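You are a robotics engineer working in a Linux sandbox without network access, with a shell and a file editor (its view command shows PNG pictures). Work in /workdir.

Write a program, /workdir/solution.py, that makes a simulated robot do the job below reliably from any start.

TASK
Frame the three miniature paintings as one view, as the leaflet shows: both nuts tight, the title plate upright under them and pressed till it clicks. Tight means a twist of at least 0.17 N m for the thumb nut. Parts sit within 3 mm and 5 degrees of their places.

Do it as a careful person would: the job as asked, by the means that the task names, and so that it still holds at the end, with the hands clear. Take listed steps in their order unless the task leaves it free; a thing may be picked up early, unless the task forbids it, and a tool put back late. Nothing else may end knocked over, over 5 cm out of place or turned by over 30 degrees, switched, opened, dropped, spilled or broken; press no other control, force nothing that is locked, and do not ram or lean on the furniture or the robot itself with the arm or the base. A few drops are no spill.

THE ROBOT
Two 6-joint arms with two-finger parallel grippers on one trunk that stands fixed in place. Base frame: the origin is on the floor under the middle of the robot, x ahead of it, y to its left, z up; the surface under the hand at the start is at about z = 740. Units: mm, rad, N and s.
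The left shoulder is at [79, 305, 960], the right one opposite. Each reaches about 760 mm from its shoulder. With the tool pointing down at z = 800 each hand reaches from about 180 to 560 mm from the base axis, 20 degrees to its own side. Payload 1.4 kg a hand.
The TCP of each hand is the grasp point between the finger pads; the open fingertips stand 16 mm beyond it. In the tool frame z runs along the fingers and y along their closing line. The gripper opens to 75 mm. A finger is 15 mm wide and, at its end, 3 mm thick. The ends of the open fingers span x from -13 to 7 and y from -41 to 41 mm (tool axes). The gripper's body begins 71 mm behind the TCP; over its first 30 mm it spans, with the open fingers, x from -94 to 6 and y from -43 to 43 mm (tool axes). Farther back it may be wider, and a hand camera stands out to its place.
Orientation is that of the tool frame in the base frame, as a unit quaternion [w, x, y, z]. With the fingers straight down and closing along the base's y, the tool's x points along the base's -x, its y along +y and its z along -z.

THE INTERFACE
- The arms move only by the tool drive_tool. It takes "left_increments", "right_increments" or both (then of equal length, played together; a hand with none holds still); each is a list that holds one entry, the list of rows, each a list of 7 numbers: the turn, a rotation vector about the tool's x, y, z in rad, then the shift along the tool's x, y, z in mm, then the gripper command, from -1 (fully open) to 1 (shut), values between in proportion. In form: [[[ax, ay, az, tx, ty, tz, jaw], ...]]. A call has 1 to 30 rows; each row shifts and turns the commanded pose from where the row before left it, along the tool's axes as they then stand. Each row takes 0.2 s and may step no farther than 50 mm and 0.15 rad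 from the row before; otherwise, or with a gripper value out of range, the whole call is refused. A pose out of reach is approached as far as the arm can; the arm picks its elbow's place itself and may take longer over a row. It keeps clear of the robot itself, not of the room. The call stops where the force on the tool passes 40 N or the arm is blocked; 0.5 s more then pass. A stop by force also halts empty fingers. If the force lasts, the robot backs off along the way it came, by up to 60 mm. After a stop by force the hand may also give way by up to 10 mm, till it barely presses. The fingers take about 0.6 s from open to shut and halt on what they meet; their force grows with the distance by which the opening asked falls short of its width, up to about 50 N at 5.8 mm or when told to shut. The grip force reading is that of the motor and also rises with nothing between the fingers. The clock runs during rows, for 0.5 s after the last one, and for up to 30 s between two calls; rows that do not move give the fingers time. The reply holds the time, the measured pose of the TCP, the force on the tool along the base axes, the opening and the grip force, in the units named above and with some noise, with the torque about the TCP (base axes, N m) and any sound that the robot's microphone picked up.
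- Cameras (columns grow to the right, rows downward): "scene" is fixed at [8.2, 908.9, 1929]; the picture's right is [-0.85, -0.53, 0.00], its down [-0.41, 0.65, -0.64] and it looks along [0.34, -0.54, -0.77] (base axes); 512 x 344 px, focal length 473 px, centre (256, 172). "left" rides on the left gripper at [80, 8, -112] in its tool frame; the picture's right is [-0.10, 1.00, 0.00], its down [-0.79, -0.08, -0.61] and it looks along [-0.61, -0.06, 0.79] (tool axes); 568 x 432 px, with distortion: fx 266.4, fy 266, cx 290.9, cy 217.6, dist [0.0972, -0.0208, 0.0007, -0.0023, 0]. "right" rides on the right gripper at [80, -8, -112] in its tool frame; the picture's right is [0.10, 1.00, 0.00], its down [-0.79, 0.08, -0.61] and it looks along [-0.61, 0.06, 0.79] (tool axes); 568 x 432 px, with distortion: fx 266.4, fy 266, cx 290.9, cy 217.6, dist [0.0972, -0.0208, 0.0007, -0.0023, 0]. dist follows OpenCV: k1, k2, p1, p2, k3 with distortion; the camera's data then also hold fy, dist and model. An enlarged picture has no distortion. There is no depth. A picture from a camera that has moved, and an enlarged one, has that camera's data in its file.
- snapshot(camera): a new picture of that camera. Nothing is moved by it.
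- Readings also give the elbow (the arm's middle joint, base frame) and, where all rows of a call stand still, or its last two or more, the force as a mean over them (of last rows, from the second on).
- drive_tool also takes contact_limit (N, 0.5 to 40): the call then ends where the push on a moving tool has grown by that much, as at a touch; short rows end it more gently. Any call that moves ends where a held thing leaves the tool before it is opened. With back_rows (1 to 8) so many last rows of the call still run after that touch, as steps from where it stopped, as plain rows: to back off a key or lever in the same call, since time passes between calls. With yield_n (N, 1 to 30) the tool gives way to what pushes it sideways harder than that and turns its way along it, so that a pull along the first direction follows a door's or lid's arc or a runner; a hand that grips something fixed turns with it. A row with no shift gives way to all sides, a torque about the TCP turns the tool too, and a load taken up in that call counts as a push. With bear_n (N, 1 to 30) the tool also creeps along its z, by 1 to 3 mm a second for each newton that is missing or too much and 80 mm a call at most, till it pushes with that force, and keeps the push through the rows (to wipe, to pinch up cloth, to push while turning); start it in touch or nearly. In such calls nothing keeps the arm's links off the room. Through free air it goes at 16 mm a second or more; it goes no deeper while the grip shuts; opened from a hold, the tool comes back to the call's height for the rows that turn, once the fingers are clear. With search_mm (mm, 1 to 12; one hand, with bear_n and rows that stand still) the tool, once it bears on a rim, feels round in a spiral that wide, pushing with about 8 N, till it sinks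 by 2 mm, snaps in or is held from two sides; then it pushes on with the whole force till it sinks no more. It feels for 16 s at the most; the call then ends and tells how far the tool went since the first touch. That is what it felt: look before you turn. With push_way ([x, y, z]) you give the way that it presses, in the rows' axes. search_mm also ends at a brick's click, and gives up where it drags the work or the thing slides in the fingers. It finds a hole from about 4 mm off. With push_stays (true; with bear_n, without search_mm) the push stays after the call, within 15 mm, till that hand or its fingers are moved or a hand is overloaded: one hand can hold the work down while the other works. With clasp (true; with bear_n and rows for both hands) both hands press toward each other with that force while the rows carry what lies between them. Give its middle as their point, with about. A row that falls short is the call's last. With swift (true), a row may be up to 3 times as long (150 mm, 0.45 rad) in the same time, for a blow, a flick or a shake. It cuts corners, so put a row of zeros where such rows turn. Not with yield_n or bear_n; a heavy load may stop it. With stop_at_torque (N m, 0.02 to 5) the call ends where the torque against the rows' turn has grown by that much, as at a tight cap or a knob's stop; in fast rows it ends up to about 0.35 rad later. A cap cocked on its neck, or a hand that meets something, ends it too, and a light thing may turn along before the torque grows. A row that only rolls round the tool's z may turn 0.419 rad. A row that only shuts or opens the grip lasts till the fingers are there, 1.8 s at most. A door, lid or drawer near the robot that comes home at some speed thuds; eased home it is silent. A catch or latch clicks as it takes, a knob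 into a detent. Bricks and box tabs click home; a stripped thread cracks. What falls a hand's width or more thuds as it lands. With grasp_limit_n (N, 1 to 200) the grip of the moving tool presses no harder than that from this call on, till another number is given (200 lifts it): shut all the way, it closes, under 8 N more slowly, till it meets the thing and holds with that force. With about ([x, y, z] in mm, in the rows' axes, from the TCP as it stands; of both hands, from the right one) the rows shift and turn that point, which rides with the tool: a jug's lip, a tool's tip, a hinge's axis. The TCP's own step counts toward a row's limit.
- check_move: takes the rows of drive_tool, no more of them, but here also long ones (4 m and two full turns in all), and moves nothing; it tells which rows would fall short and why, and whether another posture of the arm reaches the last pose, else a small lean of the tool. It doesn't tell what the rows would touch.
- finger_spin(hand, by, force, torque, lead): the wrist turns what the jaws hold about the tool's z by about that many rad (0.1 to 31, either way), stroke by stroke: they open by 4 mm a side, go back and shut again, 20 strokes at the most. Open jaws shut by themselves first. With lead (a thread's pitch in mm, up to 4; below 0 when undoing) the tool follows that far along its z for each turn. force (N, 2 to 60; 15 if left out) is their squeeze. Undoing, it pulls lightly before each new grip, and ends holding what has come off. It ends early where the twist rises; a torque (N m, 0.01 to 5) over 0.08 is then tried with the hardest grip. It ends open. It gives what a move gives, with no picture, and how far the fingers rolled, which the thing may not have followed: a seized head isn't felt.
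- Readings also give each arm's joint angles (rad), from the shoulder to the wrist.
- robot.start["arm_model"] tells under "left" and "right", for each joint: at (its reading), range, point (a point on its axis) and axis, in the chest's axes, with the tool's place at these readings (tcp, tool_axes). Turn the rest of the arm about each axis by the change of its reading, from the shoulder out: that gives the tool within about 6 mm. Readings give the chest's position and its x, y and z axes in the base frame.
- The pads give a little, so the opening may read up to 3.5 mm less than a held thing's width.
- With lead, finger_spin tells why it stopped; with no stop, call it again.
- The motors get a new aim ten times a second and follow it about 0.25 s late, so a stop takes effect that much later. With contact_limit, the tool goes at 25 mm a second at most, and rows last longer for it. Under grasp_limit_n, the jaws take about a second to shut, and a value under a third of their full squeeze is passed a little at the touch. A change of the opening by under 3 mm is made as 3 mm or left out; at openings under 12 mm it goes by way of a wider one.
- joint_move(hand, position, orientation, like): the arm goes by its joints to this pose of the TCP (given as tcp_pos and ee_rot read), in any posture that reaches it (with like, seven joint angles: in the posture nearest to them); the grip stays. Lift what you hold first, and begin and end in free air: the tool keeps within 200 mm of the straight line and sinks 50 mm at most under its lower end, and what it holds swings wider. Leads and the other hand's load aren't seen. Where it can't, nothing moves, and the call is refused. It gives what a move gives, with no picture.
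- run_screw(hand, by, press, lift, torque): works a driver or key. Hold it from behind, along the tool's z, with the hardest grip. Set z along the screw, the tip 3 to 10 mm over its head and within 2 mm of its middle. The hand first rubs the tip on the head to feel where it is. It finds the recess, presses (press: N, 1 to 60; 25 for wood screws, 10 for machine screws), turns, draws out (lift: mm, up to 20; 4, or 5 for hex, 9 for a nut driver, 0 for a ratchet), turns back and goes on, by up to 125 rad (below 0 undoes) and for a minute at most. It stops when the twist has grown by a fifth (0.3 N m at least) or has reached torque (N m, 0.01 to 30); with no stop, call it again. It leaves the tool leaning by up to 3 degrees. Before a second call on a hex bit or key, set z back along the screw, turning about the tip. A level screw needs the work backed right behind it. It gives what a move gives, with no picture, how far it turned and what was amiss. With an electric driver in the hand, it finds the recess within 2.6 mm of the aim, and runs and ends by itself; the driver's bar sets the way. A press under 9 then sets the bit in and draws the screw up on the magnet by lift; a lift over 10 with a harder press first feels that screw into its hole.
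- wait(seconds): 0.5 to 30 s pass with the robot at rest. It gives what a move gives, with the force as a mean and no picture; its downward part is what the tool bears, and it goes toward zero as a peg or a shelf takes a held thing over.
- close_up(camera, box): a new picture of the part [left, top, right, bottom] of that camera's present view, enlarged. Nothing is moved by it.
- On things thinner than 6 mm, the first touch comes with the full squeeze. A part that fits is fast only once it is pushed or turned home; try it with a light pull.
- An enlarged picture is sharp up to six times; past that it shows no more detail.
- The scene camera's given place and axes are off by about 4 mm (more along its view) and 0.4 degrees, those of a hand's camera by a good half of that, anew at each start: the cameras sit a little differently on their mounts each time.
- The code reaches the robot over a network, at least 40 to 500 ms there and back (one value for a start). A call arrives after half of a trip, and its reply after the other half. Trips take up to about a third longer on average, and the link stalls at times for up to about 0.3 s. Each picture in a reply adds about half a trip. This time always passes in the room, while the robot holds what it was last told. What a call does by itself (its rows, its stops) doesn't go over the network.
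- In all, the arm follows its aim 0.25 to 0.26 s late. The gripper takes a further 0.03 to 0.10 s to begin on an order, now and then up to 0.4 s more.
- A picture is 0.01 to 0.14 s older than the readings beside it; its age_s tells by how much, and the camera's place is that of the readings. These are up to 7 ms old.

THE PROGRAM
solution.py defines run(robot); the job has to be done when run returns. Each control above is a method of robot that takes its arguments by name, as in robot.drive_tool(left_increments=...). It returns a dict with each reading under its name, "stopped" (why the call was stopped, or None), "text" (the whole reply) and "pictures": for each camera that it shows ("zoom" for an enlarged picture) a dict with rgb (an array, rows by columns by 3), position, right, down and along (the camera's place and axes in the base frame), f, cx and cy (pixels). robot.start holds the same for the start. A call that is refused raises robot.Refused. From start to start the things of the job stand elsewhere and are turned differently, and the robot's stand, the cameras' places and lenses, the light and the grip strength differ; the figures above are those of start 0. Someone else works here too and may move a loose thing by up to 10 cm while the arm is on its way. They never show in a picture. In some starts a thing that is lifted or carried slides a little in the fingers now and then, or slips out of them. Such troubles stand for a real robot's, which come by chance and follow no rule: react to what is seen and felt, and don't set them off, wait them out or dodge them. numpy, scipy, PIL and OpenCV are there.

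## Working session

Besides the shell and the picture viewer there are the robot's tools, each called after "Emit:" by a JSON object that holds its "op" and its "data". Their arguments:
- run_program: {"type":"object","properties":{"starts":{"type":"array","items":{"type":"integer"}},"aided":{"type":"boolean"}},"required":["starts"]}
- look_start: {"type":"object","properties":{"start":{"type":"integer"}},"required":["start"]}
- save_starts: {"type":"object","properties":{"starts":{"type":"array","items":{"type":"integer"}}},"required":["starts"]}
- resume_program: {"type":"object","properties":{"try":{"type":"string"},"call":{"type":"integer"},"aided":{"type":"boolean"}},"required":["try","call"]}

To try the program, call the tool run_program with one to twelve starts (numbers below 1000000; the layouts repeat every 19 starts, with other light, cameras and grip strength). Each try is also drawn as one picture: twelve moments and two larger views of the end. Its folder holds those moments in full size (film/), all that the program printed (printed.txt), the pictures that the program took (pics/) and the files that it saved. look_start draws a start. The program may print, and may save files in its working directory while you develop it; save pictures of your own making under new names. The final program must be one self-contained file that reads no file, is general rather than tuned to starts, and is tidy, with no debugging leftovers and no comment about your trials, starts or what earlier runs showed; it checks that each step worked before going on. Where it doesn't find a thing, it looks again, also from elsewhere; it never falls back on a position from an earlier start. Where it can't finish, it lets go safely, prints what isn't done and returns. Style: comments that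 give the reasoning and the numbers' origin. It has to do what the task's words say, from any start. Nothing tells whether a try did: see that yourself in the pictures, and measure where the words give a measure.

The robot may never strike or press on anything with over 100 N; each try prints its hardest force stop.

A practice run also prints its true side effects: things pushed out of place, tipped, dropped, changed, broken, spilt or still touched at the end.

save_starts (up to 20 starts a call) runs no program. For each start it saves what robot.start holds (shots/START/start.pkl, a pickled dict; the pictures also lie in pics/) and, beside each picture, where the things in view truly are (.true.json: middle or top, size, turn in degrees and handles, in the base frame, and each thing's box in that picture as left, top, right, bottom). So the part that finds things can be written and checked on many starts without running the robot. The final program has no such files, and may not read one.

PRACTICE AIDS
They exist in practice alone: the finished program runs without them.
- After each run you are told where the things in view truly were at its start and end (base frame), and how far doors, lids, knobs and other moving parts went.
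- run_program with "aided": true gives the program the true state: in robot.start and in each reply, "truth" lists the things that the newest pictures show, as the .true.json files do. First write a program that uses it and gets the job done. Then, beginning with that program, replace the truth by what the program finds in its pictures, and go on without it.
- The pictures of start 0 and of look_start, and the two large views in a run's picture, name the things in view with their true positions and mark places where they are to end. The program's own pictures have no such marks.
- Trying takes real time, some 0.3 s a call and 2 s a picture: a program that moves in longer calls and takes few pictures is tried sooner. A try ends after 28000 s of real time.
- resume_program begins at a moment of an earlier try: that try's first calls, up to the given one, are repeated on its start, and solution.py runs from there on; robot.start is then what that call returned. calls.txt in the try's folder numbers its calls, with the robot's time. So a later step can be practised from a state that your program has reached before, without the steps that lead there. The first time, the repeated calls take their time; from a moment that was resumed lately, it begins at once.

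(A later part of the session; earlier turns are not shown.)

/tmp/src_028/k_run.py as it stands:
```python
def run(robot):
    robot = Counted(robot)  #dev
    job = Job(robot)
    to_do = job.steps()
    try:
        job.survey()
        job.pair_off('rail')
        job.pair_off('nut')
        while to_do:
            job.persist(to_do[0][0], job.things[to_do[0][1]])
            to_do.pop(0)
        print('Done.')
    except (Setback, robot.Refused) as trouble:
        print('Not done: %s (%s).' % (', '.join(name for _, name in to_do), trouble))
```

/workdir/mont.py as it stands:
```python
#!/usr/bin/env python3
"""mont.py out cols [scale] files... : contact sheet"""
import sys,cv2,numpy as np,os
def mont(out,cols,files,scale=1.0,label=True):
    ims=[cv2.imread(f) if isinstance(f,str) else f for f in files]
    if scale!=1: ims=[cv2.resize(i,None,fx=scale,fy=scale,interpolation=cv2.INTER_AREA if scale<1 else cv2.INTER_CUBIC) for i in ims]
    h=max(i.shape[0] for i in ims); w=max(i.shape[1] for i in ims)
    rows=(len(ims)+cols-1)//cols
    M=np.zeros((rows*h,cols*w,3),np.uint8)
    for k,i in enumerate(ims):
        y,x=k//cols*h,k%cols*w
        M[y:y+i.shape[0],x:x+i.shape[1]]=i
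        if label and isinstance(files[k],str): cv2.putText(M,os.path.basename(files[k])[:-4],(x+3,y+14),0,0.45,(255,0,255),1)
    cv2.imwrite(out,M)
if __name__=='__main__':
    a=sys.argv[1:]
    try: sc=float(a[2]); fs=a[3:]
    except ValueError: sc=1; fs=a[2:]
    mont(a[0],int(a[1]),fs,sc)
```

```bash
cd /workdir; cat src/i_bench.py src/k_run.py dev/hooks.py exp/all.py
```

```text
# ---------------------------------------------------------------------------------------------
# The bench: what is known of it, how the arms get about on it and how they look at it.

class Setback(Exception):
    """A step did not come out as meant; it may be tried again."""


# Survey poses, from an arm's foot: bearing (degrees, outward), distance, height, lean (degrees).
# At that height the hand passes over the parts, and at that distance it stays short of the leaflet.
PARK = (55, 240, 20, -5)
SURVEY = [(40, 420, 0, 22), (8, 420, 0, 22), (-25, 420, 0, 22), (-55, 400, 0, 15), (-50, 250, 20, -5), (0, 250, 20, -5)]
SECOND_SURVEY = [(60, 400, 0, 15), (25, 340, 20, 25), (-10, 440, 0, 30), (-40, 440, 0, 30), (-70, 340, 20, 15), (-25, 280, 20, 5)]


class Bench:
    def __init__(self, robot):
        self.arms = [Arm(robot, name) for name in ('left', 'right')]
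        self.things = all_things()
        self.leaflet = self.rest = None  # their poses; the rest counts on its own once the plate is off it
        self.setbacks, self.trouble = 0, None  # how many there were, and the last one until it is put right

    def bodies(self, *but):
        """All that is known to stand or lie on the table, but for these things."""
        fixed = [(shape, T) for shape, T in ((BOARD, HERE), (LEAFLET, self.leaflet), (REST, self.rest)) if T is not None]
        return fixed + [(t.shape, t.pose) for t in self.things.values() if t.pose is not None and t not in but]

    def obstacles(self, *but):
        arm = self.arms[0]
        return self.bodies(*but) + [(SHELF, arm.base @ inv(arm.foot))]

    # ----- getting about

    @staticmethod
    def station(arm, bearing, distance, height, lean):
        return arm.base @ turn(2, bearing * DEG * arm.outward) @ shift(distance, 0, height) @ turn(1, -lean * DEG) @ DOWN

    def park(self, arm):
        if not arm.parked:
            self.go(arm, self.station(arm, *PARK))
            arm.parked = True

    def go(self, arm, goal, jaw=None):
        arm.jaw = arm.jaw if jaw is None else jaw
        path = route(arm, goal, self.obstacles(*(arm.load or ())[:1]))
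        if path is None:
            raise Setback('no free way for the %s arm' % arm.name)
        arm.bias = np.zeros(6)
        trouble = arm.follow(path, 32 if arm.load else 46, rest=1)
        if trouble:
            raise Setback('the %s arm was stopped: %s' % (arm.name, trouble))

    def travel(self, arm, goal, jaw=None):
        """One arm works at a time; the other waits out of its way."""
        self.park(self.arms[arm is self.arms[0]])
        self.go(arm, goal, jaw)

    # ----- the first look round

    def sweep(self, arm, stations):
        """Pictures from these stations. After each setback they lie a little elsewhere, and so does the glare."""
        views = []
        for bearing, *rest in stations:
            self.travel(arm, self.station(arm, bearing + 8 * np.sin(GOLDEN_ANGLE * self.setbacks), *rest), 75)
            views.append(arm.snapshot())
        return views

    def sight_board(self, arm, view, wide):
        """Fits the board in a view and lets the arm's model learn from it."""
        tool, others = arm.tool_at(arm.place(view).q), self.bodies()[1:]
        zoom = view.f / arm.lens.f
        starts = search(view, BOARD, HERE, planar(24, 3, np.arange(-6, 7, 2) * DEG), blur=3 * zoom) if wide else [HERE]
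        reaches = np.geomspace(20 * zoom, 3, 5).round()
        fit = max((refine([view], BOARD, HERE, [15] * 3 + [0.07] * 3, others, tool, start, reaches) for start in starts),
                  key=lambda f: f.support, default=Fit(HERE))
        show_fit(fit, 'board')  #dev
        say('sight', '%.2f %d' % (fit.score, fit.support), pp(fit.pose))  #dev
        if fit.score > 0.35 and fit.support > 40:
            arm.learn(view, fit, tool)

    def find_board(self, arm, views):
        """Sets the arm's frame by the board."""
        table, stand, errors = TableMap([arm.place(v) for v in views], (50, 0), (550, 300), 8), arm.stand, arm.errors.copy()
        for score, T in table.match(table.share('card', 'wood'), table.share('table'), (342, 170), np.arange(-24, 25, 4) * DEG, 3):
            arm.stand, arm.errors, arm.sightings = inv(T) @ stand, errors.copy(), []
            for view in best_views([arm.place(v) for v in views], BOARD, HERE, 5):
                self.sight_board(arm, view, len(arm.sightings) < 2)
            say('board %.2f' % score, len(arm.sightings), pp(arm.foot @ inv(arm.base)))  #dev
            if len(arm.sightings) >= 2 and np.sort(arm.misfit)[1] < 5:
                return True
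        arm.stand, arm.errors, arm.sightings = stand, errors, []
        return False

    def board_views(self, arm):
        """Close views of the board. With the hand rolled far both ways, they tell the wrist's errors apart."""
        near_end = np.clip(arm.base[0, 3] / 2, -90, 90)
        points = np.stack(grid(near_end + np.arange(-90, 91, 30), np.arange(-80, 81, 40), [BOARD_TOP]), -1)
        for rolls in (-70, -90), (-20, 0, 20), (70, 90):
            pose = vantage(arm, points, self.obstacles(), rolls)
            if pose is not None:
                self.travel(arm, arm.within_reach(shift(z=max((90 if arm.sightings else 120) - pose[2, 3], 0)) @ pose))
                yield arm.close_up(points, 1.5)

    def survey(self):
        """Finds the board with each hand's camera, then the leaflet, then the parts."""
        views, self.things, self.leaflet = {}, all_things(), None
        for arm in self.arms:
            arm.forget()
        for arm in self.arms:
            views[arm] = self.sweep(arm, SURVEY)
            arm.table_green = np.median([table_chroma(view)[0] for view in views[arm]])
            if not arm.fit_fingers(arm.close_up(apply(arm.pose, np.concatenate(finger_hulls(75)[::3])), masked=False)):
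                arm.fit_fingers(arm.view(views[arm][1].picture, masked=False))
            self.park(arm)
        found = [arm for arm in self.arms if self.find_board(arm, views[arm])]
        for arm in self.arms:
            if not found:
                views[arm] += self.sweep(arm, SECOND_SURVEY)
                found = [arm] * self.find_board(arm, views[arm])
        if not found:
            raise Setback('the board was not found')
        for arm in self.arms:
            if arm not in found:
                arm.stand = found[0].base @ inv(found[0].foot) @ arm.foot
        self.leaflet = find_leaflet([arm.place(v) for arm in found for v in views[arm]])
        if self.leaflet is None:
            raise Setback('the leaflet was not found')
        for arm in self.arms[::-1]:
            for view in self.board_views(arm):
                views[arm].append(view)
                if arm in found:
                    self.sight_board(arm, view, True)
            if arm not in found and not self.find_board(arm, views[arm]):
                raise Setback('the %s camera did not find the board' % arm.name)
            say('misfit', arm.misfit)  #dev
        views = [arm.place(v) for arm in self.arms for v in views[arm]]
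        self.leaflet = refine(views, LEAFLET, self.leaflet, [6, 6, 0.3, 0.003, 0.003, 0.02], gap=12).pose
        things = list(self.things.values())
        if self.find(things, views) < 0.35:
            self.find(things, views + [view for arm in self.arms for view in self.sweep(arm, SECOND_SURVEY)])
        for kind in 'rail', 'nut':  # of two like parts, the one lying more to the left goes to the left
            left, right = self.things['left ' + kind], self.things['right ' + kind]
            if left.pose is not None and right.pose is not None and left.pose[0, 3] > right.pose[0, 3]:
                left.pose, right.pose = right.pose, left.pose

    # ----- finding the parts

    def find(self, things, views, middle=(0, 50), reach=(720, 470)):
        """Looks for things in a map made from these views. Returns the lowest of their scores."""
        for view in views:
            view.hide([apply(inv(view.arm.place(view).pose) @ self.leaflet, LEAFLET.solids[0].points)], 2)
        table, scores = TableMap(views, middle, reach), []
        for thing in things:
            thing.pose = None
        for thing in things:
            fit = locate(thing, views, table, self.bodies())
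            scores.append(fit.score)
            say('find', thing.name, '%.2f' % fit.score, fit.pose is not None and pp(fit.pose))  #dev
            if fit.score > 0.25:
                # Lettering cannot be read from afar; until it is, the plate is taken to face the robot.
                up = fit.pose[0, 0] if thing.grip is PLATE_GRIP else uprightness(views, thing, fit.pose)
                thing.pose = fit.pose @ HALF_TURN if up < 0 else fit.pose
        self.sort_long_rails(things, views)
        return min(scores)

    def sort_long_rails(self, sought, views):
        """The long rails differ by the label alone, so one may have been taken for the other."""
        rails = plain, marked = self.things['plain rail'], self.things['marked rail']
        fresh = [rail in sought and rail.pose is not None for rail in rails]
        contrast = [label_contrast(views, rail.pose) if new else np.nan for rail, new in zip(rails, fresh)]
        say('labels', np.array(contrast))  #dev
        if np.isfinite(contrast).all():
            if contrast[0] > contrast[1]:
                plain.pose, marked.pose = marked.pose, plain.pose
        elif not plain.placed and (contrast[0] > 0.2 or contrast[1] < 0.1):
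            plain.pose, marked.pose = marked.pose if fresh[1] else None, plain.pose if fresh[0] else None

    def seek(self, thing, around):
        """Looks for a thing that is not where it was thought: near a place first, then all over."""
        thing.pose, thing.last_seen, thing.just_found = None, around, True
        arms = sorted(self.arms, key=lambda arm: length(arm.base[:2, 3] - around[:2]))
        points = np.stack(grid(*[c + np.arange(-120, 121, 40) for c in around[:2]], [10]), -1)
        views = []
        for rolls in (0, -45, 45), (-90, -45), (45, 90):
            pose = vantage(arms[0], points, self.obstacles(), rolls, views[-1:])
            if pose is not None:
                self.travel(arms[0], pose, 75)
                views.append(arms[0].snapshot())
                if self.find([thing], views, around[:2], (330, 330)) > 0.45 - 0.07 * len(views) and thing.pose is not None:
                    return
        for stations, arm in itertools.product((SURVEY, SECOND_SURVEY), arms):
            views += self.sweep(arm, stations)
            self.find([thing], views)
            if thing.pose is not None:
                return
        raise Setback('the %s was not found' % thing.name)

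    def look(self, arm, thing, slack):
        """Fits a thing, which should be near the fingers, in a close picture."""
        spots = apply(thing.pose, skin(thing.shape))
        spots = spots[length(spots - apply(arm.pose, (0, 0, 30))) < 130]
        if not len(spots):
            return Fit(thing.pose), None
        view = arm.close_up(np.concatenate([spots + d for d in np.vstack([np.eye(3)[:2], -np.eye(3)[:2]]) * (slack + 2)]))
        askew = 0.01 if tilt(thing.pose) < 1e-3 else 0.06
        fit = fit_near(view, thing.shape, thing.pose, self.bodies(thing), slack, [8, 8, 3, askew, askew, 0.15])
        if fit.outlines:
            # One picture tells little of distance: bright rims blur, which puts things 0.8 mm too low on
            # average and 3 mm in harsh light. So most of a small difference in height is not believed.
            middle = fit.outlines[0].points.mean(0)
            off = apply(fit.pose, middle)[2] - apply(thing.pose, middle)[2] + 0.8
            fit.pose = slid(fit.pose, view.pose[:3, 3], apply(fit.pose, middle), 0.8 - np.clip(0.7 * off, -2.5, 2.5))
        show_fit(fit, thing.name)  #dev
        say('look', thing.name, '%.2f %d' % (fit.score, fit.support), pp(inv(thing.pose) @ fit.pose))  #dev
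        return fit, view
def run(robot):
    robot = Counted(robot)  #dev
    job = Job(robot)
    to_do = job.steps()
    trouble = job.persist(job.survey)
    while to_do and not trouble:
        step, name = to_do[0]
        trouble = job.persist(step, job.things[name])
        to_do = to_do if trouble else to_do[1:]
    if job.persist(job.withdraw):
        print('The hands could not be taken clear.')
    print('Not done: %s (%s).' % (', '.join(name for _, name in to_do), trouble) if to_do else 'Done.')
# ---- development hooks
import pickle,time,os
np.set_printoptions(precision=2,suppress=True,linewidth=170)
DEV=dict(views=[],calls=[],t0=time.time(),n=0)
def say(*a):
    if os.getcwd()=='/workdir': return
    with open('log.txt','a') as f: print('%4.0f #%d'%(time.time()-DEV['t0'],DEV['n']),*a,file=f)
def note_view(v):
    v.number=DEV['n']
    if os.getcwd()=='/workdir': return
    pic=dict(v.picture,rgb=cv2.imencode('.png',np.asarray(v.picture['rgb']),[cv2.IMWRITE_PNG_COMPRESSION,1])[1])
    with open('views.pkl','ab') as f: pickle.dump(dict(n=DEV['n'],hand=v.arm.name,q=v.q,opening=v.opening,picture=pic,errors=v.arm.errors.copy(),stand=v.arm.stand,green=v.arm.table_green,load=v.arm.load and (v.arm.load[0].name,v.arm.load[1]),taken=v.arm.taken),f)
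def note_call(arm,rows,options):
    DEV['calls'].append(dict(n=DEV['n'],hand=arm.name,rows=rows,options=options,aim=arm.aim,q=arm.q,reply={k:v for k,v in arm.reply.items() if k not in('pictures','truth')}))
    if arm.reply['stopped']: say('STOP',arm.name,arm.reply['stopped'])
    snd=[l for l in arm.reply['text'].split('\n') if not l.startswith(('left_','right_','time','chest','left joints allow','right joints allow'))]
    if snd: say('TEXT',snd)
class Counted:
    def __init__(s,r): s._r=r; s.start=r.start; s.Refused=r.Refused; DEV['truth']=r.start.get('truth')
    def __getattr__(s,k):
        def f(**a):
            DEV['n']+=1; r=getattr(s._r,k)(**a)
            if r.get('truth'): DEV['truth']=r['truth']
            return r
        return f
def dev_save(robot,**extra):
    pickle.dump(dict(start=robot.start,views=DEV['views'],calls=DEV['calls'],**extra),open('log.pkl','wb'))
def draw(fit,scale=1):
    ims=[];k=0
    for o in fit.outlines:
        im=cv2.resize(np.asarray(o.view.picture['rgb'])[...,::-1].copy(),None,fx=scale,fy=scale,interpolation=cv2.INTER_CUBIC)
        uv=o.view.project(apply(fit.pose,o.points))
        for p in uv:
            h=fit.hits[k];k+=1
            cv2.circle(im,tuple(int(round(((x+.5)*scale-.5)*16)) for x in p),16,(255,0,255) if h>.25 else (0,0,255),-1,cv2.LINE_AA,4)
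        ims.append(im)
    return ims
def show_fit(fit,tag):
    if os.getcwd()=='/workdir': return
    os.makedirs('fits',exist_ok=True)
    for i,im in enumerate(draw(fit)):
        cv2.putText(im,'%s %.2f %d'%(tag,fit.score,fit.support),(4,424),0,.5,(0,255,255),1)
        cv2.imwrite('fits/%03d_%s%s.jpg'%(DEV['n'],tag.replace(' ','_'),i or ''),im)
def pp(T): return '[%.1f %.1f %.1f | %.1f %.1f %.1f]'%(*T[:3,3],*(Rotation.from_matrix(T[:3,:3]).as_euler('xyz')/DEG))
class FakeRobot:
    def __init__(s,start): s.start=start
def replay(run):
    d=f'/workdir/runs/{run}/'
    L=pickle.load(open(d+'log.pkl','rb')) if os.path.exists(d+'log.pkl') else dict(start=pickle.load(open(d+'start.pkl','rb')))
    if os.path.exists(d+'views.pkl'):
        L['views']=[]; f=open(d+'views.pkl','rb')
        while f.peek(1): L['views'].append(pickle.load(f))
    return L,{h:Arm(FakeRobot(L['start']),h) for h in('left','right')}
def review(arms,rec,own=False,masked=True):
    a=arms[rec['hand']]; a.opening=rec['opening']
    if own: a.errors=rec['errors'].copy(); a.stand=rec['stand']; a.table_green=rec.get('green',a.table_green)
    pic=rec['picture']
    if np.ndim(pic['rgb'])<3: pic=dict(pic,rgb=cv2.imdecode(pic['rgb'],1))
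    v=a.view(pic,masked); v.number=rec['n']; return v
import json,io
def save_state(b,tag):
    os.makedirs('state',exist_ok=True)
    S=dict(leaflet=b.leaflet,things={n:{k:v for k,v in t.__dict__.items() if k not in('shape','grip','failures')} for n,t in b.things.items()},n=DEV['n'],
           failures={n:[(a.name,T) for a,T in t.failures] for n,t in b.things.items()},
           arms=[dict({k:v for k,v in a.__dict__.items() if k not in('robot','lens','reply','load')},held=a.load and (a.load[0].name,a.load[1])) for a in b.arms],rest=b.rest,setbacks=b.setbacks)
    pickle.dump(S,open('state/%03d_%s.pkl'%(DEV['n'],tag.replace(' ','_')),'wb')); say('STATE',tag)
def load_state(cls,robot,path):
    S=pickle.load(open(path,'rb')); run=os.path.dirname(os.path.dirname(path))
    live=robot.start; robot.start=pickle.load(open(run+'/start.pkl','rb')); b=cls(robot); pickle.dump(robot.start,open('start.pkl','wb')); b.leaflet=S['leaflet']; DEV['n']=S['n']
    if 'rest' in S['things']:
        T=S['things'].pop('rest')['pose']; S['things']['plate']['pose']=T@HALF_TURN if T[0,0]<0 else T
    b.rest=S.get('rest'); b.setbacks=S.get('setbacks',0)
    for n,d in S['things'].items(): b.things[n].__dict__.update({k:v for k,v in d.items() if k not in('goal','alike','size','colours')})
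    if b.rest is not None: b.things['plate'].shape=PLATE
    for a,d in zip(b.arms,S['arms']):
        a.__dict__.update(d)
        if d.get('held'): a.load=b.things[d['held'][0]],d['held'][1]
    for t in b.things.values(): t.failures=[(b.arms[h=='right'],T) for h,T in S.get('failures',{}).get(t.name,[])]
    return b
def begin(cls,robot):
    "resumes from the state named in dev/resume.txt if the robot's clock has run"
    robot=Counted(robot)
    if robot.start.get('time',1)!=0 or 'arm_model' not in robot.start: return load_state(cls,robot,open('/workdir/dev/resume.txt').read().strip()),True
    pickle.dump(robot.start,open('start.pkl','wb')); return cls(robot),False
def dump(): pickle.dump(dict(start=pickle.load(open('start.pkl','rb')),views=DEV['views'],calls=DEV['calls']),open('log.pkl','wb'))
def force(a): return np.array(a.reply[a.name+'_force'])
def nut_truth(): return [(t['centre'],t['yaw'],t['tilt']) for t in DEV.get('truth') or [] if 'nut' in t['name'] and t['centre'][2]>770]
def truth_of(*tag): return [(t['name'],t['centre'],t['yaw'],t['tilt']) for t in DEV.get('truth') or [] if any(k in t['name'] for k in tag)]
def truth_on_board(thing):
    "true offset from the goal, board frame"
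    L=DEV.get('truth') or []
    DEV['board']=next((t for t in L if 'board' in t['name']),DEV.get('board'))
    if not DEV['board']: return ''
    key=thing.name.split()[-1]; key={'rail':'long' if thing.grip is LONG_GRIP else 'short'}.get(key,key)
    c=DEV['board']['centre']; due=apply(thing.goal,(thing.shape.low+thing.shape.high)/2)
    off=[(np.array([c[1]-t['centre'][1],t['centre'][0]-c[0],t['centre'][2]-740])-due,t) for t in L if key in t['name']]
    if not off: return ''
    o,t=min(off,key=lambda v:length(v[0])); return 'TRUE %s yaw %s tilt %s'%(o.round(1),t['yaw'],t['tilt'])
def run(robot):
    b,resumed=begin(Job,robot)
    trouble=None
    try:
        if not resumed: trouble=b.persist(b.survey); save_state(b,'survey')
        elif any(a.load for a in b.arms) or 'setback' in open('/workdir/dev/resume.txt').read(): b.trouble='resumed'
        for step,n in b.steps():
            t=b.things[n]
            if trouble or (t.placed and n!='plate') or n in SKIP: continue
            say('=====',n); trouble=b.persist(step,t); save_state(b,n)
        b.persist(b.withdraw)
        say('GAVE UP %s'%trouble if trouble else 'DONE'); print('GAVE UP %s'%trouble if trouble else 'Done.')
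    finally: dump(); save_state(b,'end')
SKIP=()
```

```bash
cd /workdir; sed -n 1,290p src/j_job.py
```

```text
# ---------------------------------------------------------------------------------------------
# The job.

CARRY = STUD_TOP + 14  # the height of a load's underside on its way: over the studs, and no more
IN_HAND = np.array([3, 3, 0.8, 0.02, 0.03, 0.12])  # how far a load may be off in the pads' plane, across it, and in turn
# The twist to be read on a tight nut: 0.17 N m is asked, friction reads as 0.1, and the reading scatters by 0.06.
TIGHT = 0.4


class Job(Bench):

    # ----- moving a thing over the table

    def approach(self, arm, thing, grasp, opening):
        """Hovers over a thing and takes its pose anew. False if it does not lie as was thought."""
        lowest = apply(thing.pose @ grasp, hand_points(opening)[0])[:, 2].min()
        height = apply(thing.pose, thing.shape.corners)[:, 2].max() + 22 - lowest
        thing.failures.append((arm, thing.pose @ grasp))  # until the hand has got there
        self.travel(arm, arm.within_reach(shift(z=height) @ thing.pose @ grasp), opening)
        fit, view = self.look(arm, thing, 9)
        fresh, thing.just_found = thing.just_found, False
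        if fit.score > 0.2 or not fresh:  # else this is a poor place to look from
            thing.failures.pop()
        # Not all of a long rail is in view, so one that has been moved at all may have been moved far.
        moved = thing.grip is LONG_GRIP and length(((fit.pose - thing.pose) @ grasp @ PAD)[:2, 3]) > 5
        if fit.score <= (0.2 if fresh else 0.3) or (moved and not fresh):
            self.seek(thing, thing.pose[:3, 3])
            return False
        inverted = uprightness([view], thing, fit.pose) < -0.1
        thing.pose = fit.pose @ HALF_TURN if inverted else fit.pose
        return not inverted

    def drag(self, thing, move):
        arm, way = move.arm, (move.to - thing.pose)[:3, 3]
        say('DRAG', thing.name, arm.name, '%.1f' % move.cost, way)  #dev
        if not self.approach(arm, thing, move.grasp, 0):
            return
        hook = thing.pose @ move.grasp
        arm.arrive(shift(z=14) @ hook, (2, 4), tries=3)
        # The arm gives 6 mm to the newton out there. A shallow hook needs 3 N to hold, a deep one less.
        depth = apply(thing.pose, thing.shape.high)[2] - apply(hook, hand_points(0)[0])[:, 2].min()
        hook = shift(z=-np.clip(26 - 1.5 * depth, 10, 22)) @ hook
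        arm.glide(hook, shift(*(way + 8 * unit(way))) @ hook, speed=8)
        arm.glide(shift(z=70) @ arm.target, speed=25)
        self.seek(thing, thing.pose[:3, 3] + way)

    @staticmethod
    def holds(arm):
        """The pads give, so the opening reads up to 3.5 mm less than the width between them."""
        return arm.load is not None and arm.jaw < 1 and -5 < arm.opening - arm.load[0].grip.width < 4

    def check_hold(self, arm):
        if not self.holds(arm):
            raise Setback('the %s slipped out' % arm.load[0].name)

    def pick(self, thing, move):
        """Takes a thing up. False if it does not lie as was thought."""
        arm = move.arm
        if not self.approach(arm, thing, move.grasp, thing.grip.open):
            return False
        pose = shift(z=-0.7 * min(thing.misses, 3)) @ thing.pose @ move.grasp
        arm.arrive(shift(z=thing.shape.high[2]) @ pose, (1.8, 2), tries=3)
        arm.glide(pose, speed=6)
        aside, up = arm.miss(pose, [PAD[:3, 3]])
        height = 1.0 if thing.grip is PLATE_GRIP else 1.6  # the plate is but 4 mm thick
        if abs(up[0]) > height or aside > 3:
            arm.arrive(pose, (2.5, height))
        arm.grip(0, grasp_limit_n=200)
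        # The fingers centre the thing and square it; along and up, it sits as the hand came to rest.
        off = apply(inv(thing.pose) @ arm.pose @ PAD, (0, 0, 0)) - apply(move.grasp @ PAD, (0, 0, 0))
        closing = unit(move.grasp[:3, 1] * [1, 1, 0])
        slanted = shift(*(off - closing * (off @ closing))) @ move.grasp
        arm.taken = squared(thing, slanted), slanted
        arm.load = thing, arm.taken[0]
        say('gripped', thing.name, arm.opening, off)  #dev
        if not self.holds(arm):
            arm.load = None
            thing.misses += 1
            thing.failures.append((arm, pose))
            raise Setback('the fingers missed the %s' % thing.name)
        thing.misses = 0
        if thing.shape is PLATE_ON_REST:
            thing.shape, self.rest = PLATE, thing.pose
        arm.glide(shift(z=25) @ pose, arm.within_reach(shift(z=max(CARRY - thing.pose[2, 3], 30)) @ pose), speed=20)
        self.check_hold(arm)
        self.inspect(arm)
        return True

    def carry(self, arm, pose):
        self.travel(arm, arm.within_reach(pose @ arm.load[1]))
        self.check_hold(arm)

    def release(self, arm, rise):
        thing, grasp = arm.load
        thing.pose, arm.load = arm.pose @ inv(grasp), None
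        arm.grip(thing.grip.open)
        arm.glide(shift(z=20) @ arm.pose, arm.within_reach(shift(z=rise) @ arm.pose), speed=15)

    def set_down(self, arm, spot):
        thing, grasp = arm.load
        pose = shift(z=-thing.shape.low[2]) @ spot
        self.carry(arm, shift(z=45) @ pose)
        arm.arrive(shift(z=10) @ pose @ grasp, (3, 3), tries=2)
        arm.glide(shift(z=-4) @ pose @ grasp, speed=5)
        arm.relax()
        self.check_hold(arm)
        self.release(arm, 45)
        thing.pose = shift(*thing.pose[:2, 3], pose[2, 3]) @ turn(2, heading(thing.pose))

    def set_aside(self, arm):
        """Lays the load on the table, where it can be taken anew."""
        thing, grasp = arm.load
        thing.pose = arm.pose @ inv(grasp)
        move = plan(self.arms, thing, self.obstacles(thing), arm)
        if move.arm is None:
            raise Setback('no room to lay the %s down' % thing.name)
        self.set_down(arm, move.to)

    def bring(self, arm, goal):
        """Carries the load over its place. Returns the pose in which to put it in, as it lies in the fingers."""
        thing, grasp = arm.load
        if thing.shape is not NUT:
            cost, goals = endings(arm, thing, grasp[None], self.obstacles(thing))
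            goal = goals[0] if np.isfinite(cost[0]) else goal
        if arm.room(goal @ grasp) < 0 and thing.grip is not PLATE_GRIP:
            raise Setback('the %s lies badly in the fingers' % thing.name)
        self.carry(arm, shift(z=max(thing.grip.entry + 14, CARRY - 12 - goal[2, 3])) @ goal)
        return goal

    def fetch(self, thing):
        """Gets a thing into a hand that can put it in, over its place. Returns the arm and the pose to put it in."""
        for arm in filter(self.holds, self.arms):  # left from a setback
            if thing.grip is PLATE_GRIP:  # it would topple if it were set down
                return arm, self.bring(arm, thing.goal)
            self.set_aside(arm)
        for _ in range(10):
            if thing.pose is None:
                self.seek(thing, thing.last_seen)
            thing.pose, bodies = levelled(thing.pose), self.obstacles(thing)
            move = plan(self.arms, thing, bodies)
            say('PLAN', thing.name, move.arm and (move.arm.name, move.final, '%.1f' % move.cost, pp(move.grasp), pp(move.to)))  #dev
            # Drawing the plate near would take its rest along, so that is the last resort.
            awkward = move.taking > (1e9 if thing.grip is PLATE_GRIP else 3.5) and thing.pose[2, 3] < 4
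            pull = plan_drag(self.arms, thing, bodies) if awkward else Move()
            if pull.cost < move.taking:
                self.drag(thing, pull)
            elif move.arm is None:
                around, thing.pose = thing.pose[:3, 3], None
                thing.last_seen = around
                raise Setback('the %s cannot be gripped where it lies' % thing.name)
            elif self.pick(thing, move):
                if move.final:
                    return move.arm, self.bring(move.arm, move.to)
                self.set_down(move.arm, move.to)
        raise Setback('the %s could not be brought within reach' % thing.name)

    # ----- seeing where the load is

    def sight(self, arm):
        """A picture whose camera is placed by the frame as far as it is built."""
        view, placed = arm.snapshot(), [t for t in self.things.values() if t.placed]
        if arm.load:
            arm.load[0].pose = arm.pose @ inv(arm.load[1])
        frame = Shape(BOARD.solids + [Solid(apply(t.pose, s.points), s.paint) for t in placed for s in t.shape.solids])
        fits = [refine([view], frame, HERE, [2.5] * 3 + [0.01] * 3, self.bodies(*placed)[1:], arm.pose, reaches=reaches, gap=5)
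                for reaches in ((9, 6, 4, 3), (4, 3))]
        # The arm's model is good to a few mm, so a fit that is far from it has taken one edge for another.
        moved = [length(((fit.pose - HERE) @ arm.pose)[:3, 3]) for fit in fits]
        fit, moved = max(zip(fits, moved), key=lambda v: v[0].support * np.exp(-(v[1] / 12) ** 2))
        show_fit(fit, 'board')  #dev
        say('board %.2f %d' % (fit.score, fit.support), pp(inv(arm.pose) @ fit.pose @ arm.pose), [int(f.support) for f in fits])  #dev
        if fit.score > 0.3 and fit.support > 25 and moved < 7:
            arm.learn(view, fit, arm.pose)
            view.pose = inv(fit.pose) @ view.pose
        view.tool = view.pose @ inv(arm.camera_in_tool())
        return view

    def inspect(self, arm):
        """Sees how the load lies in the fingers: as it was taken, or else as it has slid since."""
        thing, grasp = arm.load
        spots = apply(inv(grasp), skin(thing.shape))
        spots = spots[length(spots) < 100]
        view = arm.close_up(apply(arm.pose, np.vstack([spots + 6, spots - 6])))
        tool, others, small = arm.pose, self.bodies(thing), thing.grip in SMALL
        pivot = tool @ PAD @ turn(0, np.pi / 2)
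        # A small part shows too little to tell its tilt, but the pads have squared it.
        guesses = [(arm.taken[0], 4, IN_HAND * ([1, 1, 0.5, 0.3, 0.3, 0.3] if small else 1))]
        canted = abs(arm.taken[0] - arm.taken[1])[:3, :3].max() > 0.05
        guesses += [(arm.taken[1], 4, 3 * IN_HAND)] * int(canted) + [(grasp, 4, 3 * IN_HAND), (grasp, 14, 3 * IN_HAND)]
        fit, chosen = Fit(None), 0
        for k, (guess, slack, spread) in enumerate(guesses):
            other = fit_near(view, thing.shape, tool @ inv(guess), others, slack, spread, pivot)
            if other.support > (1.25 if small else 1.1) * fit.support:
                fit, chosen = other, k
            if fit.score > 0.7 and k >= canted:
                break
        show_fit(fit, 'held ' + thing.name)  #dev
        say('held %.2f %d' % (fit.score, fit.support), chosen, fit.pose is not None and pp(arm.taken[0] @ inv(tool) @ fit.pose))  #dev
        if fit.score < 0.2:
            raise Setback('the %s was not seen in the fingers' % thing.name)
        if thing.grip is PLATE_GRIP and chosen == 0:  # its distance from the camera is better known than seen
            seen, known = (apply(T, 20 * UP) for T in (fit.pose, tool @ inv(arm.taken[0])))
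            fit.pose = slid(fit.pose, view.pose[:3, 3], seen, (known - seen)[2])
        arm.load = thing, inv(fit.pose) @ tool

    def measure(self, arm, goal):
        """Returns the pose, as the arm reckons it, at which the tool would have the load at its goal."""
        self.check_hold(arm)
        self.inspect(arm)
        view = self.sight(arm)
        say('to goal', pp(inv(goal) @ view.tool @ inv(arm.load[1])))  #dev
        return arm.pose @ inv(view.tool) @ goal @ arm.load[1]

    def gauge(self, arm, goal):
        """Stands the plate on the rail, beside its holes. Its height is then known, and with that how deep
        it lies in the fingers; the camera looks aslant, so an error in that is one sideways, too."""
        plate = arm.load[0]
        stand = shift(7 * np.sign(arm.base[0, 3]), 0, plate.grip.entry) @ goal
        tool = self.measure(arm, stand)
        arm.arrive(shift(z=6) @ tool, (2, 3), tries=2)
        arm.glide(shift(z=-3) @ tool, speed=3)
        arm.push(shift(z=arm.height(tool)) @ tool, 2)
        self.check_hold(arm)
        self.inspect(arm)
        view = self.sight(arm)
        seen = view.tool @ inv(arm.load[1])
        rise = np.clip((apply(stand, 10 * UP) - apply(seen, 10 * UP))[2], -4, 4)
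        grasp = inv(slid(seen, view.pose[:3, 3], apply(seen, 20 * UP), rise)) @ view.tool
        arm.load, arm.taken = (plate, grasp), (grasp, grasp)
        below = 16 - apply(grasp, np.concatenate(finger_hulls(arm.opening)[:2]))[:, 2].min()
        say('gauge', '%.1f below %.1f' % (rise, below), pp(inv(stand) @ seen), truth_of('title'))  #dev
        arm.relax()
        if below > 3:  # the fingertips would meet the rail before the pins are half in
            self.release(arm, 40)
            raise Setback('the plate lay too deep in the fingers')
        arm.glide(shift(z=10) @ tool, speed=8)

    # ----- putting a thing in its place

    @staticmethod
    def guides(arm):
        """The points of the load that meet its guides, in the tool's frame."""
        return apply(inv(arm.load[1]), [(x, 0, 0) for x in arm.load[0].grip.guides])

    def line_up(self, arm, goal):
        """Brings the load to just over what guides it. Returns the tool's pose for the seat."""
        grip = arm.load[0].grip
        over, near = shift(z=grip.entry + 3), 1.3 if grip is PAINTING_GRIP else 0.9
        for look in range(4):
            seat = self.measure(arm, goal)
            aside, up = arm.miss(over @ seat, self.guides(arm))
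            if look and aside < near + 0.25 * look and abs(up).max() < 3:
                break
            arm.arrive(over @ seat, (near, 1.8), self.guides(arm), 3)
        return seat

    @staticmethod
    def sink(arm, seat):
        """Lets the load down in steps, feeling for the way where it sticks. Returns the height that is left."""
        entry = arm.load[0].grip.entry
        reached = entry + 3
        while reached > 2.5:
            before, level = reached, max(reached - 9, 0)
            arm.glide(shift(z=level) @ seat, speed=3)
            reached = arm.height(seat)
            say('level %.1f' % level, apply(arm.pose, PAD[:3, 3]) - apply(seat, PAD[:3, 3]), force(arm))  #dev
            if reached > level + 2:  # once on its guides it cannot stray, so it is swayed harder
                arm.push(shift(z=reached - 1) @ seat, 2.5, sway=4 if reached > entry - 4 else 8)
                reached = arm.height(seat)
                say('swayed', apply(arm.pose, PAD[:3, 3]) - apply(seat, PAD[:3, 3]), force(arm))  #dev
            if reached > before - 3:
                return reached
        arm.push(seat, 3)
        return arm.height(seat)

    def lower(self, arm, goal):
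        """Lowers the load onto its guides and down to its seat."""
        thing = arm.load[0]
        entry, each = thing.grip.entry, 3 if thing.grip in SMALL else 1
        # A long rail that is held tipped binds on its dowels; it slides home once it is let go.
        enough = entry - 7 if thing.grip is LONG_GRIP and tilt(goal) > 5 * DEG else min(entry / 2, 5)
        stale = True
        for attempt in range(4 * each):
            if stale or attempt % each == 0:
                if thing.grip is PLATE_GRIP:
                    self.gauge(arm, goal)
                seat = aim = self.line_up(arm, goal)
            if attempt:  # the place may have been seen wrong, so further tries are spread round it
                aim = turn(2, GOLDEN_ANGLE * attempt)[:3, 0] * min(0.9 * attempt ** 0.5, 3)
                aim = shift(*aim) @ seat
```

```bash
cd /workdir; sed -n 290,540p src/j_job.py; ls dev runs | head -150
```

```text
                aim = shift(*aim) @ seat
                arm.arrive(shift(z=entry + 3) @ aim, (1, 1.8), self.guides(arm), 2)
            felt = self.sink(arm, aim)
            arm.relax()
            self.check_hold(arm)
            stale = felt < enough + 2
            say('felt %.1f' % felt, attempt, truth_on_board(thing))  #dev
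            if stale:
                seen = self.measure(arm, goal)
                ends = arm.miss(seen, self.guides(arm))[1]
                say('heights %.1f' % arm.height(seen), ends, truth_on_board(thing))  #dev
                if (felt + arm.height(seen)) / 2 < enough and np.ptp(ends) < 15:
                    return
            arm.glide(shift(z=entry + 6) @ aim, speed=8)
        thing.failures.append((arm, seat))
        raise Setback('the %s would not go on' % thing.name)

    def seated(self, arm, thing, rise=0.0):
        """Looks whether a thing that was let go lies in its place: that must explain the pictures about as well
        as any pose near it. If not, it is given the pose that does, or none."""
        goal, grip, views = shift(z=rise) @ thing.goal, thing.grip, []
        ends = np.array([(x, 0, 0) for x in grip.guides], float)
        for look in range(2):
            thing.pose, thing.last_seen = goal, goal[:3, 3]
            views.append(self.sight(arm))
            others, spin = self.bodies(thing), 1 / max(grip.guides[-1], 30)
            flat = refine(views, thing.shape, goal, [1.5, 1.5, 0.3, 0.003, 0.003, spin], others, reaches=(8, 5, 3))
            loose = [4, 4, 8, 0.1, 0.1, 4 * spin]
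            starts = [flat.pose, shift(z=grip.entry) @ goal, fit_near(views[-1], thing.shape, goal, others, 10, loose).pose]
            starts += [goal @ shift(z=grip.entry / 2) @ turn(1, k * grip.entry * spin / 2) for k in (-1, 1)]
            free = max((refine(views, thing.shape, goal, loose, others, start=s, reaches=(8, 5, 3)) for s in starts),
                       key=lambda f: f.support)
            share, off = flat.support / max(free.support, 1e-9), length(apply(flat.pose, ends) - apply(goal, ends)).max()
            show_fit(flat, 'seated ' + thing.name)  #dev
            say('SEATED', thing.name, '%.2f %d share %.2f off %.1f' % (flat.score, flat.support, share, off), pp(inv(goal) @ flat.pose), pp(inv(goal) @ free.pose), truth_on_board(thing))  #dev
            # One picture cannot tell a thing that is too high from one that is too near, and a long rail fills two.
            if look or (share > 0.9 and flat.score > 0.45 and off < grip.play - 0.6 and grip is not LONG_GRIP):
                break
            points = apply(goal, skin(thing.shape))
            far = length(points - arm.pose[:3, 3])
            pose = vantage(arm, points[far >= np.median(far)] if grip is LONG_GRIP else points, self.obstacles(), unlike=views)
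            if pose is None:
                break
            self.travel(arm, pose, 75)
        say('upright', uprightness(views, thing, flat.pose))  #dev
        if share > 0.8 and flat.score > 0.25 and off < grip.play:
            return True
        thing.pose = shift(z=max(goal[2, 3] - free.pose[2, 3], 0)) @ free.pose if free.score > 0.3 else None
        return False

    def dropped_in(self, thing):
        """Looks whether a thing that was lost over its place lies there."""
        if thing.pose is not None or length((thing.last_seen - thing.goal[:3, 3])[:2]) > 30:
            return False
        arm = min(self.arms, key=lambda a: length((a.base - thing.goal)[:2, 3]))
        pose = vantage(arm, apply(thing.goal, skin(thing.shape)), self.obstacles())
        if pose is not None:
            self.travel(arm, pose, 75)
        return pose is not None and self.seated(arm, thing)

    def put_in(self, thing):
        if not self.dropped_in(thing):
            arm, goal = self.fetch(thing)
            self.lower(arm, goal)
            self.release(arm, 40)
            if not self.seated(arm, thing):
                raise Setback('the %s does not lie right' % thing.name)
        thing.placed = True

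    # ----- the nuts

    @staticmethod
    def twist_on(arm):
        """The clockwise twist on the hand (N m): the mean of the reading and of the roll joint's wind-up."""
        wound = (arm.q - inverse(inv(arm.foot) @ arm.aim)[0])[5] * STIFFNESS[5]
        return (arm.reply[arm.name + '_moment'][2] + wound) / 2

    def tighten(self, arm, axis, grasp, angle, limit):
        """Turns on in steps of 3 degrees, each some 0.05 N m. Returns the greatest twist."""
        arm.grip(0, grasp_limit_n=200)
        twists = [0.0]
        for angle in np.arange(angle + 3 * DEG, limit, 3 * DEG)[:12]:
            arm.steer(axis @ turn(2, -angle) @ grasp)
            twists.append(self.twist_on(arm))
            if twists[-1] > TIGHT or (len(twists) > 4 and twists[-1] < TIGHT / 2):
                break
        say('tighten', np.array(twists), arm.opening)  #dev
        return max(twists)

    def stroke(self, arm, nut, axis, grasp, span):
        """Turns the nut in the fingers clockwise. True once it is tight."""
        angles = np.linspace(0, span, int(span / 0.25) + 2)[1:]
        stopped = arm.steer(axis @ turn(2, -angles) @ grasp, swift=True, stop_at_torque=0.12)
        angle = wrap(-heading(inv(axis) @ arm.pose @ inv(grasp)) - span / 2) + span / 2
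        say('stroke %.0f %.2f' % (angle / DEG, self.twist_on(arm)), arm.opening, stopped, nut_truth())  #dev
        if not 20 < arm.opening < 27:
            raise Setback('the fingers came off the %s' % nut.name)
        nut.turned += angle
        return (stopped or self.twist_on(arm) > TIGHT / 2) and self.tighten(arm, axis, grasp, angle, span + 4 * DEG) > TIGHT

    def run_down(self, arm, nut):
        """Screws a nut on its stud down, stroke by stroke, until it is tight."""
        _, grasp, start, span = strokes(arm, nut, self.obstacles(nut))[0]
        over, first = shift(z=22), start @ grasp
        for _ in range(int(2 * np.pi * (THREAD / PITCH + 4) / span) + 3):
            # The hand goes back above the nut: it wanders by 5 mm on the way, and could catch on the rail.
            arm.grip(nut.grip.open)
            angle = wrap(-heading(inv(start) @ arm.pose @ inv(grasp)) - span / 2) + span / 2
            back = over @ start @ turn(2, -np.linspace(angle, 0, int(abs(angle) / 0.33) + 2)) @ grasp
            arm.steer(np.concatenate([back[:1], back, shift(z=np.array([22, 14, 8, 4, 0])) @ first]), swift=True)
            aside, up = arm.miss(first, [PAD[:3, 3]])
            say('back', apply(arm.pose, PAD[:3, 3]) - apply(first, PAD[:3, 3]))  #dev
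            if aside > 2.5 or abs(up[0]) > 2.5:
                arm.arrive(first, (2, 2))
            arm.grip(0, grasp_limit_n=35)
            if self.stroke(arm, nut, shift(z=-2) @ start, grasp, span):
                return
        raise Setback('the %s does not get tight' % nut.name)

    def start_thread(self, nut):
        """Sets a nut on its stud and gives it a first turn before letting go. Returns the arm."""
        arm, goal = self.fetch(nut)
        self.lower(arm, goal)
        span = min(strokes(arm, nut, self.obstacles(nut)), key=lambda way: abs(way[1][2, 0] - arm.taken[0][2, 0]))[3]
        arm.grip(0, grasp_limit_n=35)
        nut.pose, nut.turned, arm.load = nut.goal, 0.0, None
        self.stroke(arm, nut, shift(z=-5) @ goal, inv(goal) @ arm.pose, span)
        return arm

    def return_to(self, nut):
        """Goes back to a nut that was set on its stud. Returns the arm.
        Lifting one that is on would lift the board, so it is taken anew only if it is seen elsewhere."""
        arm = min(self.arms, key=lambda a: (strokes(a, nut, self.obstacles(nut)) + [[np.inf]])[0][0])
        _, grasp, start, _ = strokes(arm, nut, self.obstacles(nut))[0]
        over = arm.within_reach(shift(z=35) @ start @ grasp)
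        self.travel(arm, over, nut.grip.open)
        if not self.seated(arm, nut, max(THREAD - PITCH * nut.turned / (2 * np.pi), 0)):
            if nut.pose is None:
                self.seek(nut, nut.last_seen)
            if length((nut.pose - nut.goal)[:2, 3]) > 8:
                nut.turned = None
                return self.start_thread(nut)
        nut.pose = nut.goal
        self.travel(arm, over, nut.grip.open)
        return arm

    def screw_on(self, nut):
        arm = self.start_thread(nut) if nut.turned is None else self.return_to(nut)
        self.run_down(arm, nut)
        say('turns', nut.turned / 2 / np.pi, nut_truth())  #dev
        arm.relax()
        arm.grip(nut.grip.open)
        arm.glide(shift(z=20) @ arm.pose, arm.within_reach(shift(z=40) @ arm.pose), speed=15)
        if not self.seated(arm, nut):
            raise Setback('the %s does not lie right' % nut.name)
        nut.placed = True

    # ----- the plate

    def press(self, plate):
        """Presses the plate home with the shut fingertips, harder each time, till it is heard to snap."""
        G, cost = grasps(plate, True)
        tips = np.array([(x, 0, 16) for x in FINGER[0][1:3]])
        ends = apply(G, tips)
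        # A leaning hand touches with one corner of its tips; that goes on the plate's middle,
        # which stands 1.3 mm proud until it has snapped.
        share = np.clip(0.5 + (ends[:, 0, 2] - ends[:, 1, 2]) / 3, 0, 1)[:, None]
        points = tips[0] + share * (tips[1] - tips[0])
        tools = plate.goal @ shift(*(21.3 * UP - ends[:, 0] - share * (ends[:, 1] - ends[:, 0])).T) @ G
        costs = np.array([cost + ease(arm, tools, 0, self.obstacles(plate)) + plate.grudge(arm, tools) for arm in self.arms])
        side, k = np.unravel_index(costs.argmin(), costs.shape)
        arm, tool, point = self.arms[side], tools[k], points[k]
        plate.failures.append((arm, tool))  # a second try is made in another way
        self.travel(arm, arm.within_reach(shift(z=25) @ tool), 0)
        self.sight(arm)
        arm.arrive(shift(z=5) @ tool, (1.2, 2), [point])
        arm.glide(shift(z=-3) @ tool, speed=3)
        heard = False
        for force_n in 5, 10, 14, 18, 22, 26, 30:
            aside, up = arm.miss(tool, [point])
            # If it stands this high under a light push, its pins are not in their holes.
            if aside > 5 or (force_n == 10 and up[0] > 2.5) or arm.push(shift(z=up[0]) @ tool, force_n, point):
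                break
            say('press', force_n, apply(arm.pose, point) - apply(tool, point), force(arm), truth_of('title'))  #dev
            if heard:  # that was one more, in case only one pin had gone home
                break
            heard = arm.heard_snap
        arm.relax()
        arm.glide(shift(z=20) @ arm.pose, arm.within_reach(shift(z=45) @ arm.pose), speed=15)
        arm.grip(plate.grip.open + 20)
        return arm

    def fit_plate(self, plate):
        if not plate.placed:
            for arm in self.arms:
                arm.heard_snap = False
            self.put_in(plate)
        arm = self.press(plate)
        if not any(a.heard_snap for a in self.arms):
            plate.placed = self.seated(arm, plate)
            raise Setback('the plate did not click in')

    # ----- the whole

    def recover(self):
        """Takes the hands up from what they touch. A load that is still held stays in the fingers."""
        for arm in self.arms:
            if not arm.parked:
                arm.relax()
                if arm.load and not self.holds(arm):
                    (thing, grasp), arm.load = arm.load, None
                    thing.pose, thing.last_seen = None, (arm.pose @ inv(grasp))[:3, 3]
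                if not arm.load:
                    arm.grip(min(arm.opening + 12, 75))
                arm.glide(arm.within_reach(shift(z=max(CARRY + 25 - arm.pose[2, 3], 5)) @ arm.pose))

    def persist(self, step, *things):
        """Does a step, with new tries after a setback. Returns what stood in its way at last, or None."""
        for _ in range(7):
            try:
                if self.trouble:
                    self.recover()
                self.trouble = None
                return step(*things)
            except Exception as setback:  # a refused call, or a fit that breaks down on an odd picture, is one too
                say('SETBACK', setback, '' if isinstance(setback, Setback) else __import__('traceback').format_exc())  #dev
                save_state(self, 'setback')  #dev
                print('Setback: %s.' % setback)
                self.trouble = setback
                self.setbacks += 1
        return self.trouble

    def withdraw(self):
        """Lays down whatever is still held, and takes both hands away."""
        for arm in filter(self.holds, self.arms):
            self.set_aside(arm)
        for arm in self.arms:
            self.park(arm)

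    def steps(self):
        """The leaflet's steps, in its order."""
        names = 'yellow painting', 'blue painting', 'green painting', 'plain rail', 'marked rail', 'left rail', 'right rail'
        return [(self.put_in, name) for name in names] + [(self.screw_on, 'left nut'), (self.screw_on, 'right nut'), (self.fit_plate, 'plate')]
dev:
__pycache__
base.py
c1.py
c3.py
cal011.pkl
cal012.pkl
data.py
found.pkl
geom.py
geom2.py
hooks.py
layouts.pkl
lg.sh
lib.py
lint.py
p1.py
p2.py
q1.py
resume.txt
st.py
sub.py
util.py
v1.py
vis.py
vw.py

runs:
002_start1
003_start2
004_start2
005_start2
006_start2
006_start6
006_start7
007_start2
007_start6
007_start7
008_start2
009_start2
009_start7
010_start2
011_start19
011_start20
011_start21
011_start22
011_start23
011_start24
011_start25
011_start26
011_start27
011_start28
012_start31
012_start33
013_start1
013_start2
013_start4
013_start5
014_start1
014_start2
014_start4
014_start5
015_start1
015_start15
015_start6
016_start1
016_start6
017_start6
018_start1
018_start6
019_start1
019_start6
020_start15
021_start15
022_start15
023_start15
024_start15
025_start15
026_start15
027_start15
028_start38
028_start39
028_start40
028_start41
028_start42
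028_start44
029_start42
029_start45
029_start46
030_start42
030_start45
030_start46
031_start38
031_start39
031_start40
031_start41
031_start43
031_start45
031_start46
031_start47
031_start48
031_start49
031_start50
031_start56
```

```bash
cd /workdir; cat dev/vw.py; cat py build.py dev/sub.py; head -40 runs/031_start38/log.txt | cut -c1-200; ./py dev/vw.py /tmp/m.png 4 0.7 031_start38:2,4,6,8,10,12,16,18,20,22,24,26 && echo ok
```

```text
"""vw.py out cols scale RUN:n ... (or files)"""
import sys,pickle,cv2,numpy as np
from mont import mont
cache={}
def views(run):
    if run not in cache:
        f=open(f'runs/{run}/views.pkl','rb'); L=[]
        while f.peek(1): L.append(pickle.load(f))
        cache[run]=L
    return cache[run]
ims=[]
for a in sys.argv[4:]:
    if ':' in a:
        run,ns=a.split(':')
        for n in ns.split(','):
            v=min(views(run),key=lambda v:abs(v['n']-int(n))); im=cv2.imdecode(v['picture']['rgb'],1)[...,::-1].copy()
            cv2.putText(im,'%s #%d %s'%(run[4:],v['n'],v['hand']),(4,16),0,.55,(255,0,255),1); ims.append(im)
    else: ims.append(a)
mont(sys.argv[1],int(sys.argv[2]),ims,float(sys.argv[3]))
#!/bin/bash
cd /workdir; PYTHONPATH=/workdir/dev:/workdir:$PYTHONPATH exec python "$@"
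#!/usr/bin/env python
"""build.py [final | EXPERIMENT]: joins src/*.py into solution.py; dev lines (#dev) are dropped in the final build."""
import glob,sys,re
mode=sys.argv[1] if len(sys.argv)>1 else 'dev'
text='\n\n'.join(open(f).read() for f in sorted(glob.glob('/workdir/src/*.py')))
if mode=='final': text=''.join(l for l in text.splitlines(True) if not l.rstrip().endswith('#dev'))
else:
    text+='\n\n'+open('/workdir/dev/hooks.py').read()
    if mode not in('dev','lib'): text+='\n\n'+open(f'/workdir/exp/{mode}.py').read()
open('/workdir/dev/lib.py' if mode=='lib' else '/workdir/solution.py','w').write(text)
compile(text,'solution.py','exec')
def sub(f,*pairs):
    s=open(f).read()
    for a,b in pairs:
        assert s.count(a)==1,(f,a,s.count(a))
        s=s.replace(a,b)
    open(f,'w').write(s)
   0 #0 route 0 0 28.0
   2 #1 route 0 0 28.0
   7 #3 route 0 0 28.0
  10 #5 route 0 0 28.0
  14 #7 route 0 0 28.0
  17 #9 route 0 0 24.2
  20 #11 route 0 0 24.6
  25 #14 route 0 0 28.0
  27 #15 route 0 0 28.0
  31 #17 route 0 0 28.0
  35 #19 route 0 0 28.0
  38 #21 route 0 0 28.0
  42 #23 route 0 0 24.3
  45 #25 route 0 0 25.0
  49 #28 route 0 0 28.0
  53 #29 sight 0.16 31 [-7.5 -4.2 9.4 | 1.4 -0.6 1.1]
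  53 #29 sight 0.29 43 [-16.2 14.1 9.9 | 2.4 0.2 -0.8]
  53 #29 sight 0.15 7 [-5.0 -9.9 2.6 | 0.6 0.1 0.9]
  53 #29 sight 0.06 3 [27.6 -12.1 17.5 | 1.9 -1.7 -3.3]
  53 #29 board 0.50 0 [595.0 -10.0 740.0 | 0.0 0.0 -86.0]
  53 #29 sight 0.09 16 [-18.1 3.7 -24.5 | 3.0 0.9 0.5]
  53 #29 sight 0.13 13 [-40.2 13.5 -46.9 | -3.7 2.1 3.7]
  53 #29 board 0.40 0 [607.5 -545.0 740.0 | 0.0 0.0 -90.0]
  54 #29 sight 0.06 16 [27.5 13.7 -24.2 | 1.2 -1.5 -0.8]
  54 #29 sight 0.16 29 [1.9 -13.5 34.0 | 8.4 0.0 4.6]
  54 #29 sight 0.08 9 [-3.0 3.3 2.8 | 0.1 -0.9 1.1]
  54 #29 sight 0.09 12 [-1.2 -20.9 -22.7 | -2.4 -0.7 2.1]
  54 #29 board 0.38 0 [570.0 297.5 740.0 | 0.0 0.0 -86.0]
  55 #29 sight 0.27 69 [-16.4 12.5 -15.8 | -2.1 -0.2 -1.8]
  55 #29 sight 0.36 76 [-11.1 22.6 -5.9 | -2.2 -2.3 0.9]
  55 #29 sight 0.39 63 [6.1 -0.9 -14.3 | -0.3 -1.2 -0.6]
  55 #29 sight 0.41 34 [-1.0 0.9 -2.0 | 0.1 0.6 -0.4]
  55 #29 sight 0.39 35 [1.0 -3.9 -2.2 | -1.7 -0.0 -0.7]
  55 #29 board 0.75 2 [580.0 1.8 738.9 | -1.1 0.0 -89.7]
  56 #29 route 0 0 28.0
  61 #31 sight 0.45 208 [-5.3 2.2 -0.0 | -0.1 0.9 0.2]
  62 #31 route 0 0 28.0
  65 #33 sight 0.44 216 [2.1 1.3 0.1 | -0.1 -0.1 -0.0]
  65 #33 route 0 0 28.0
  70 #35 sight 0.38 166 [0.3 3.1 0.8 | 0.4 -0.2 -0.1]
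ok
```

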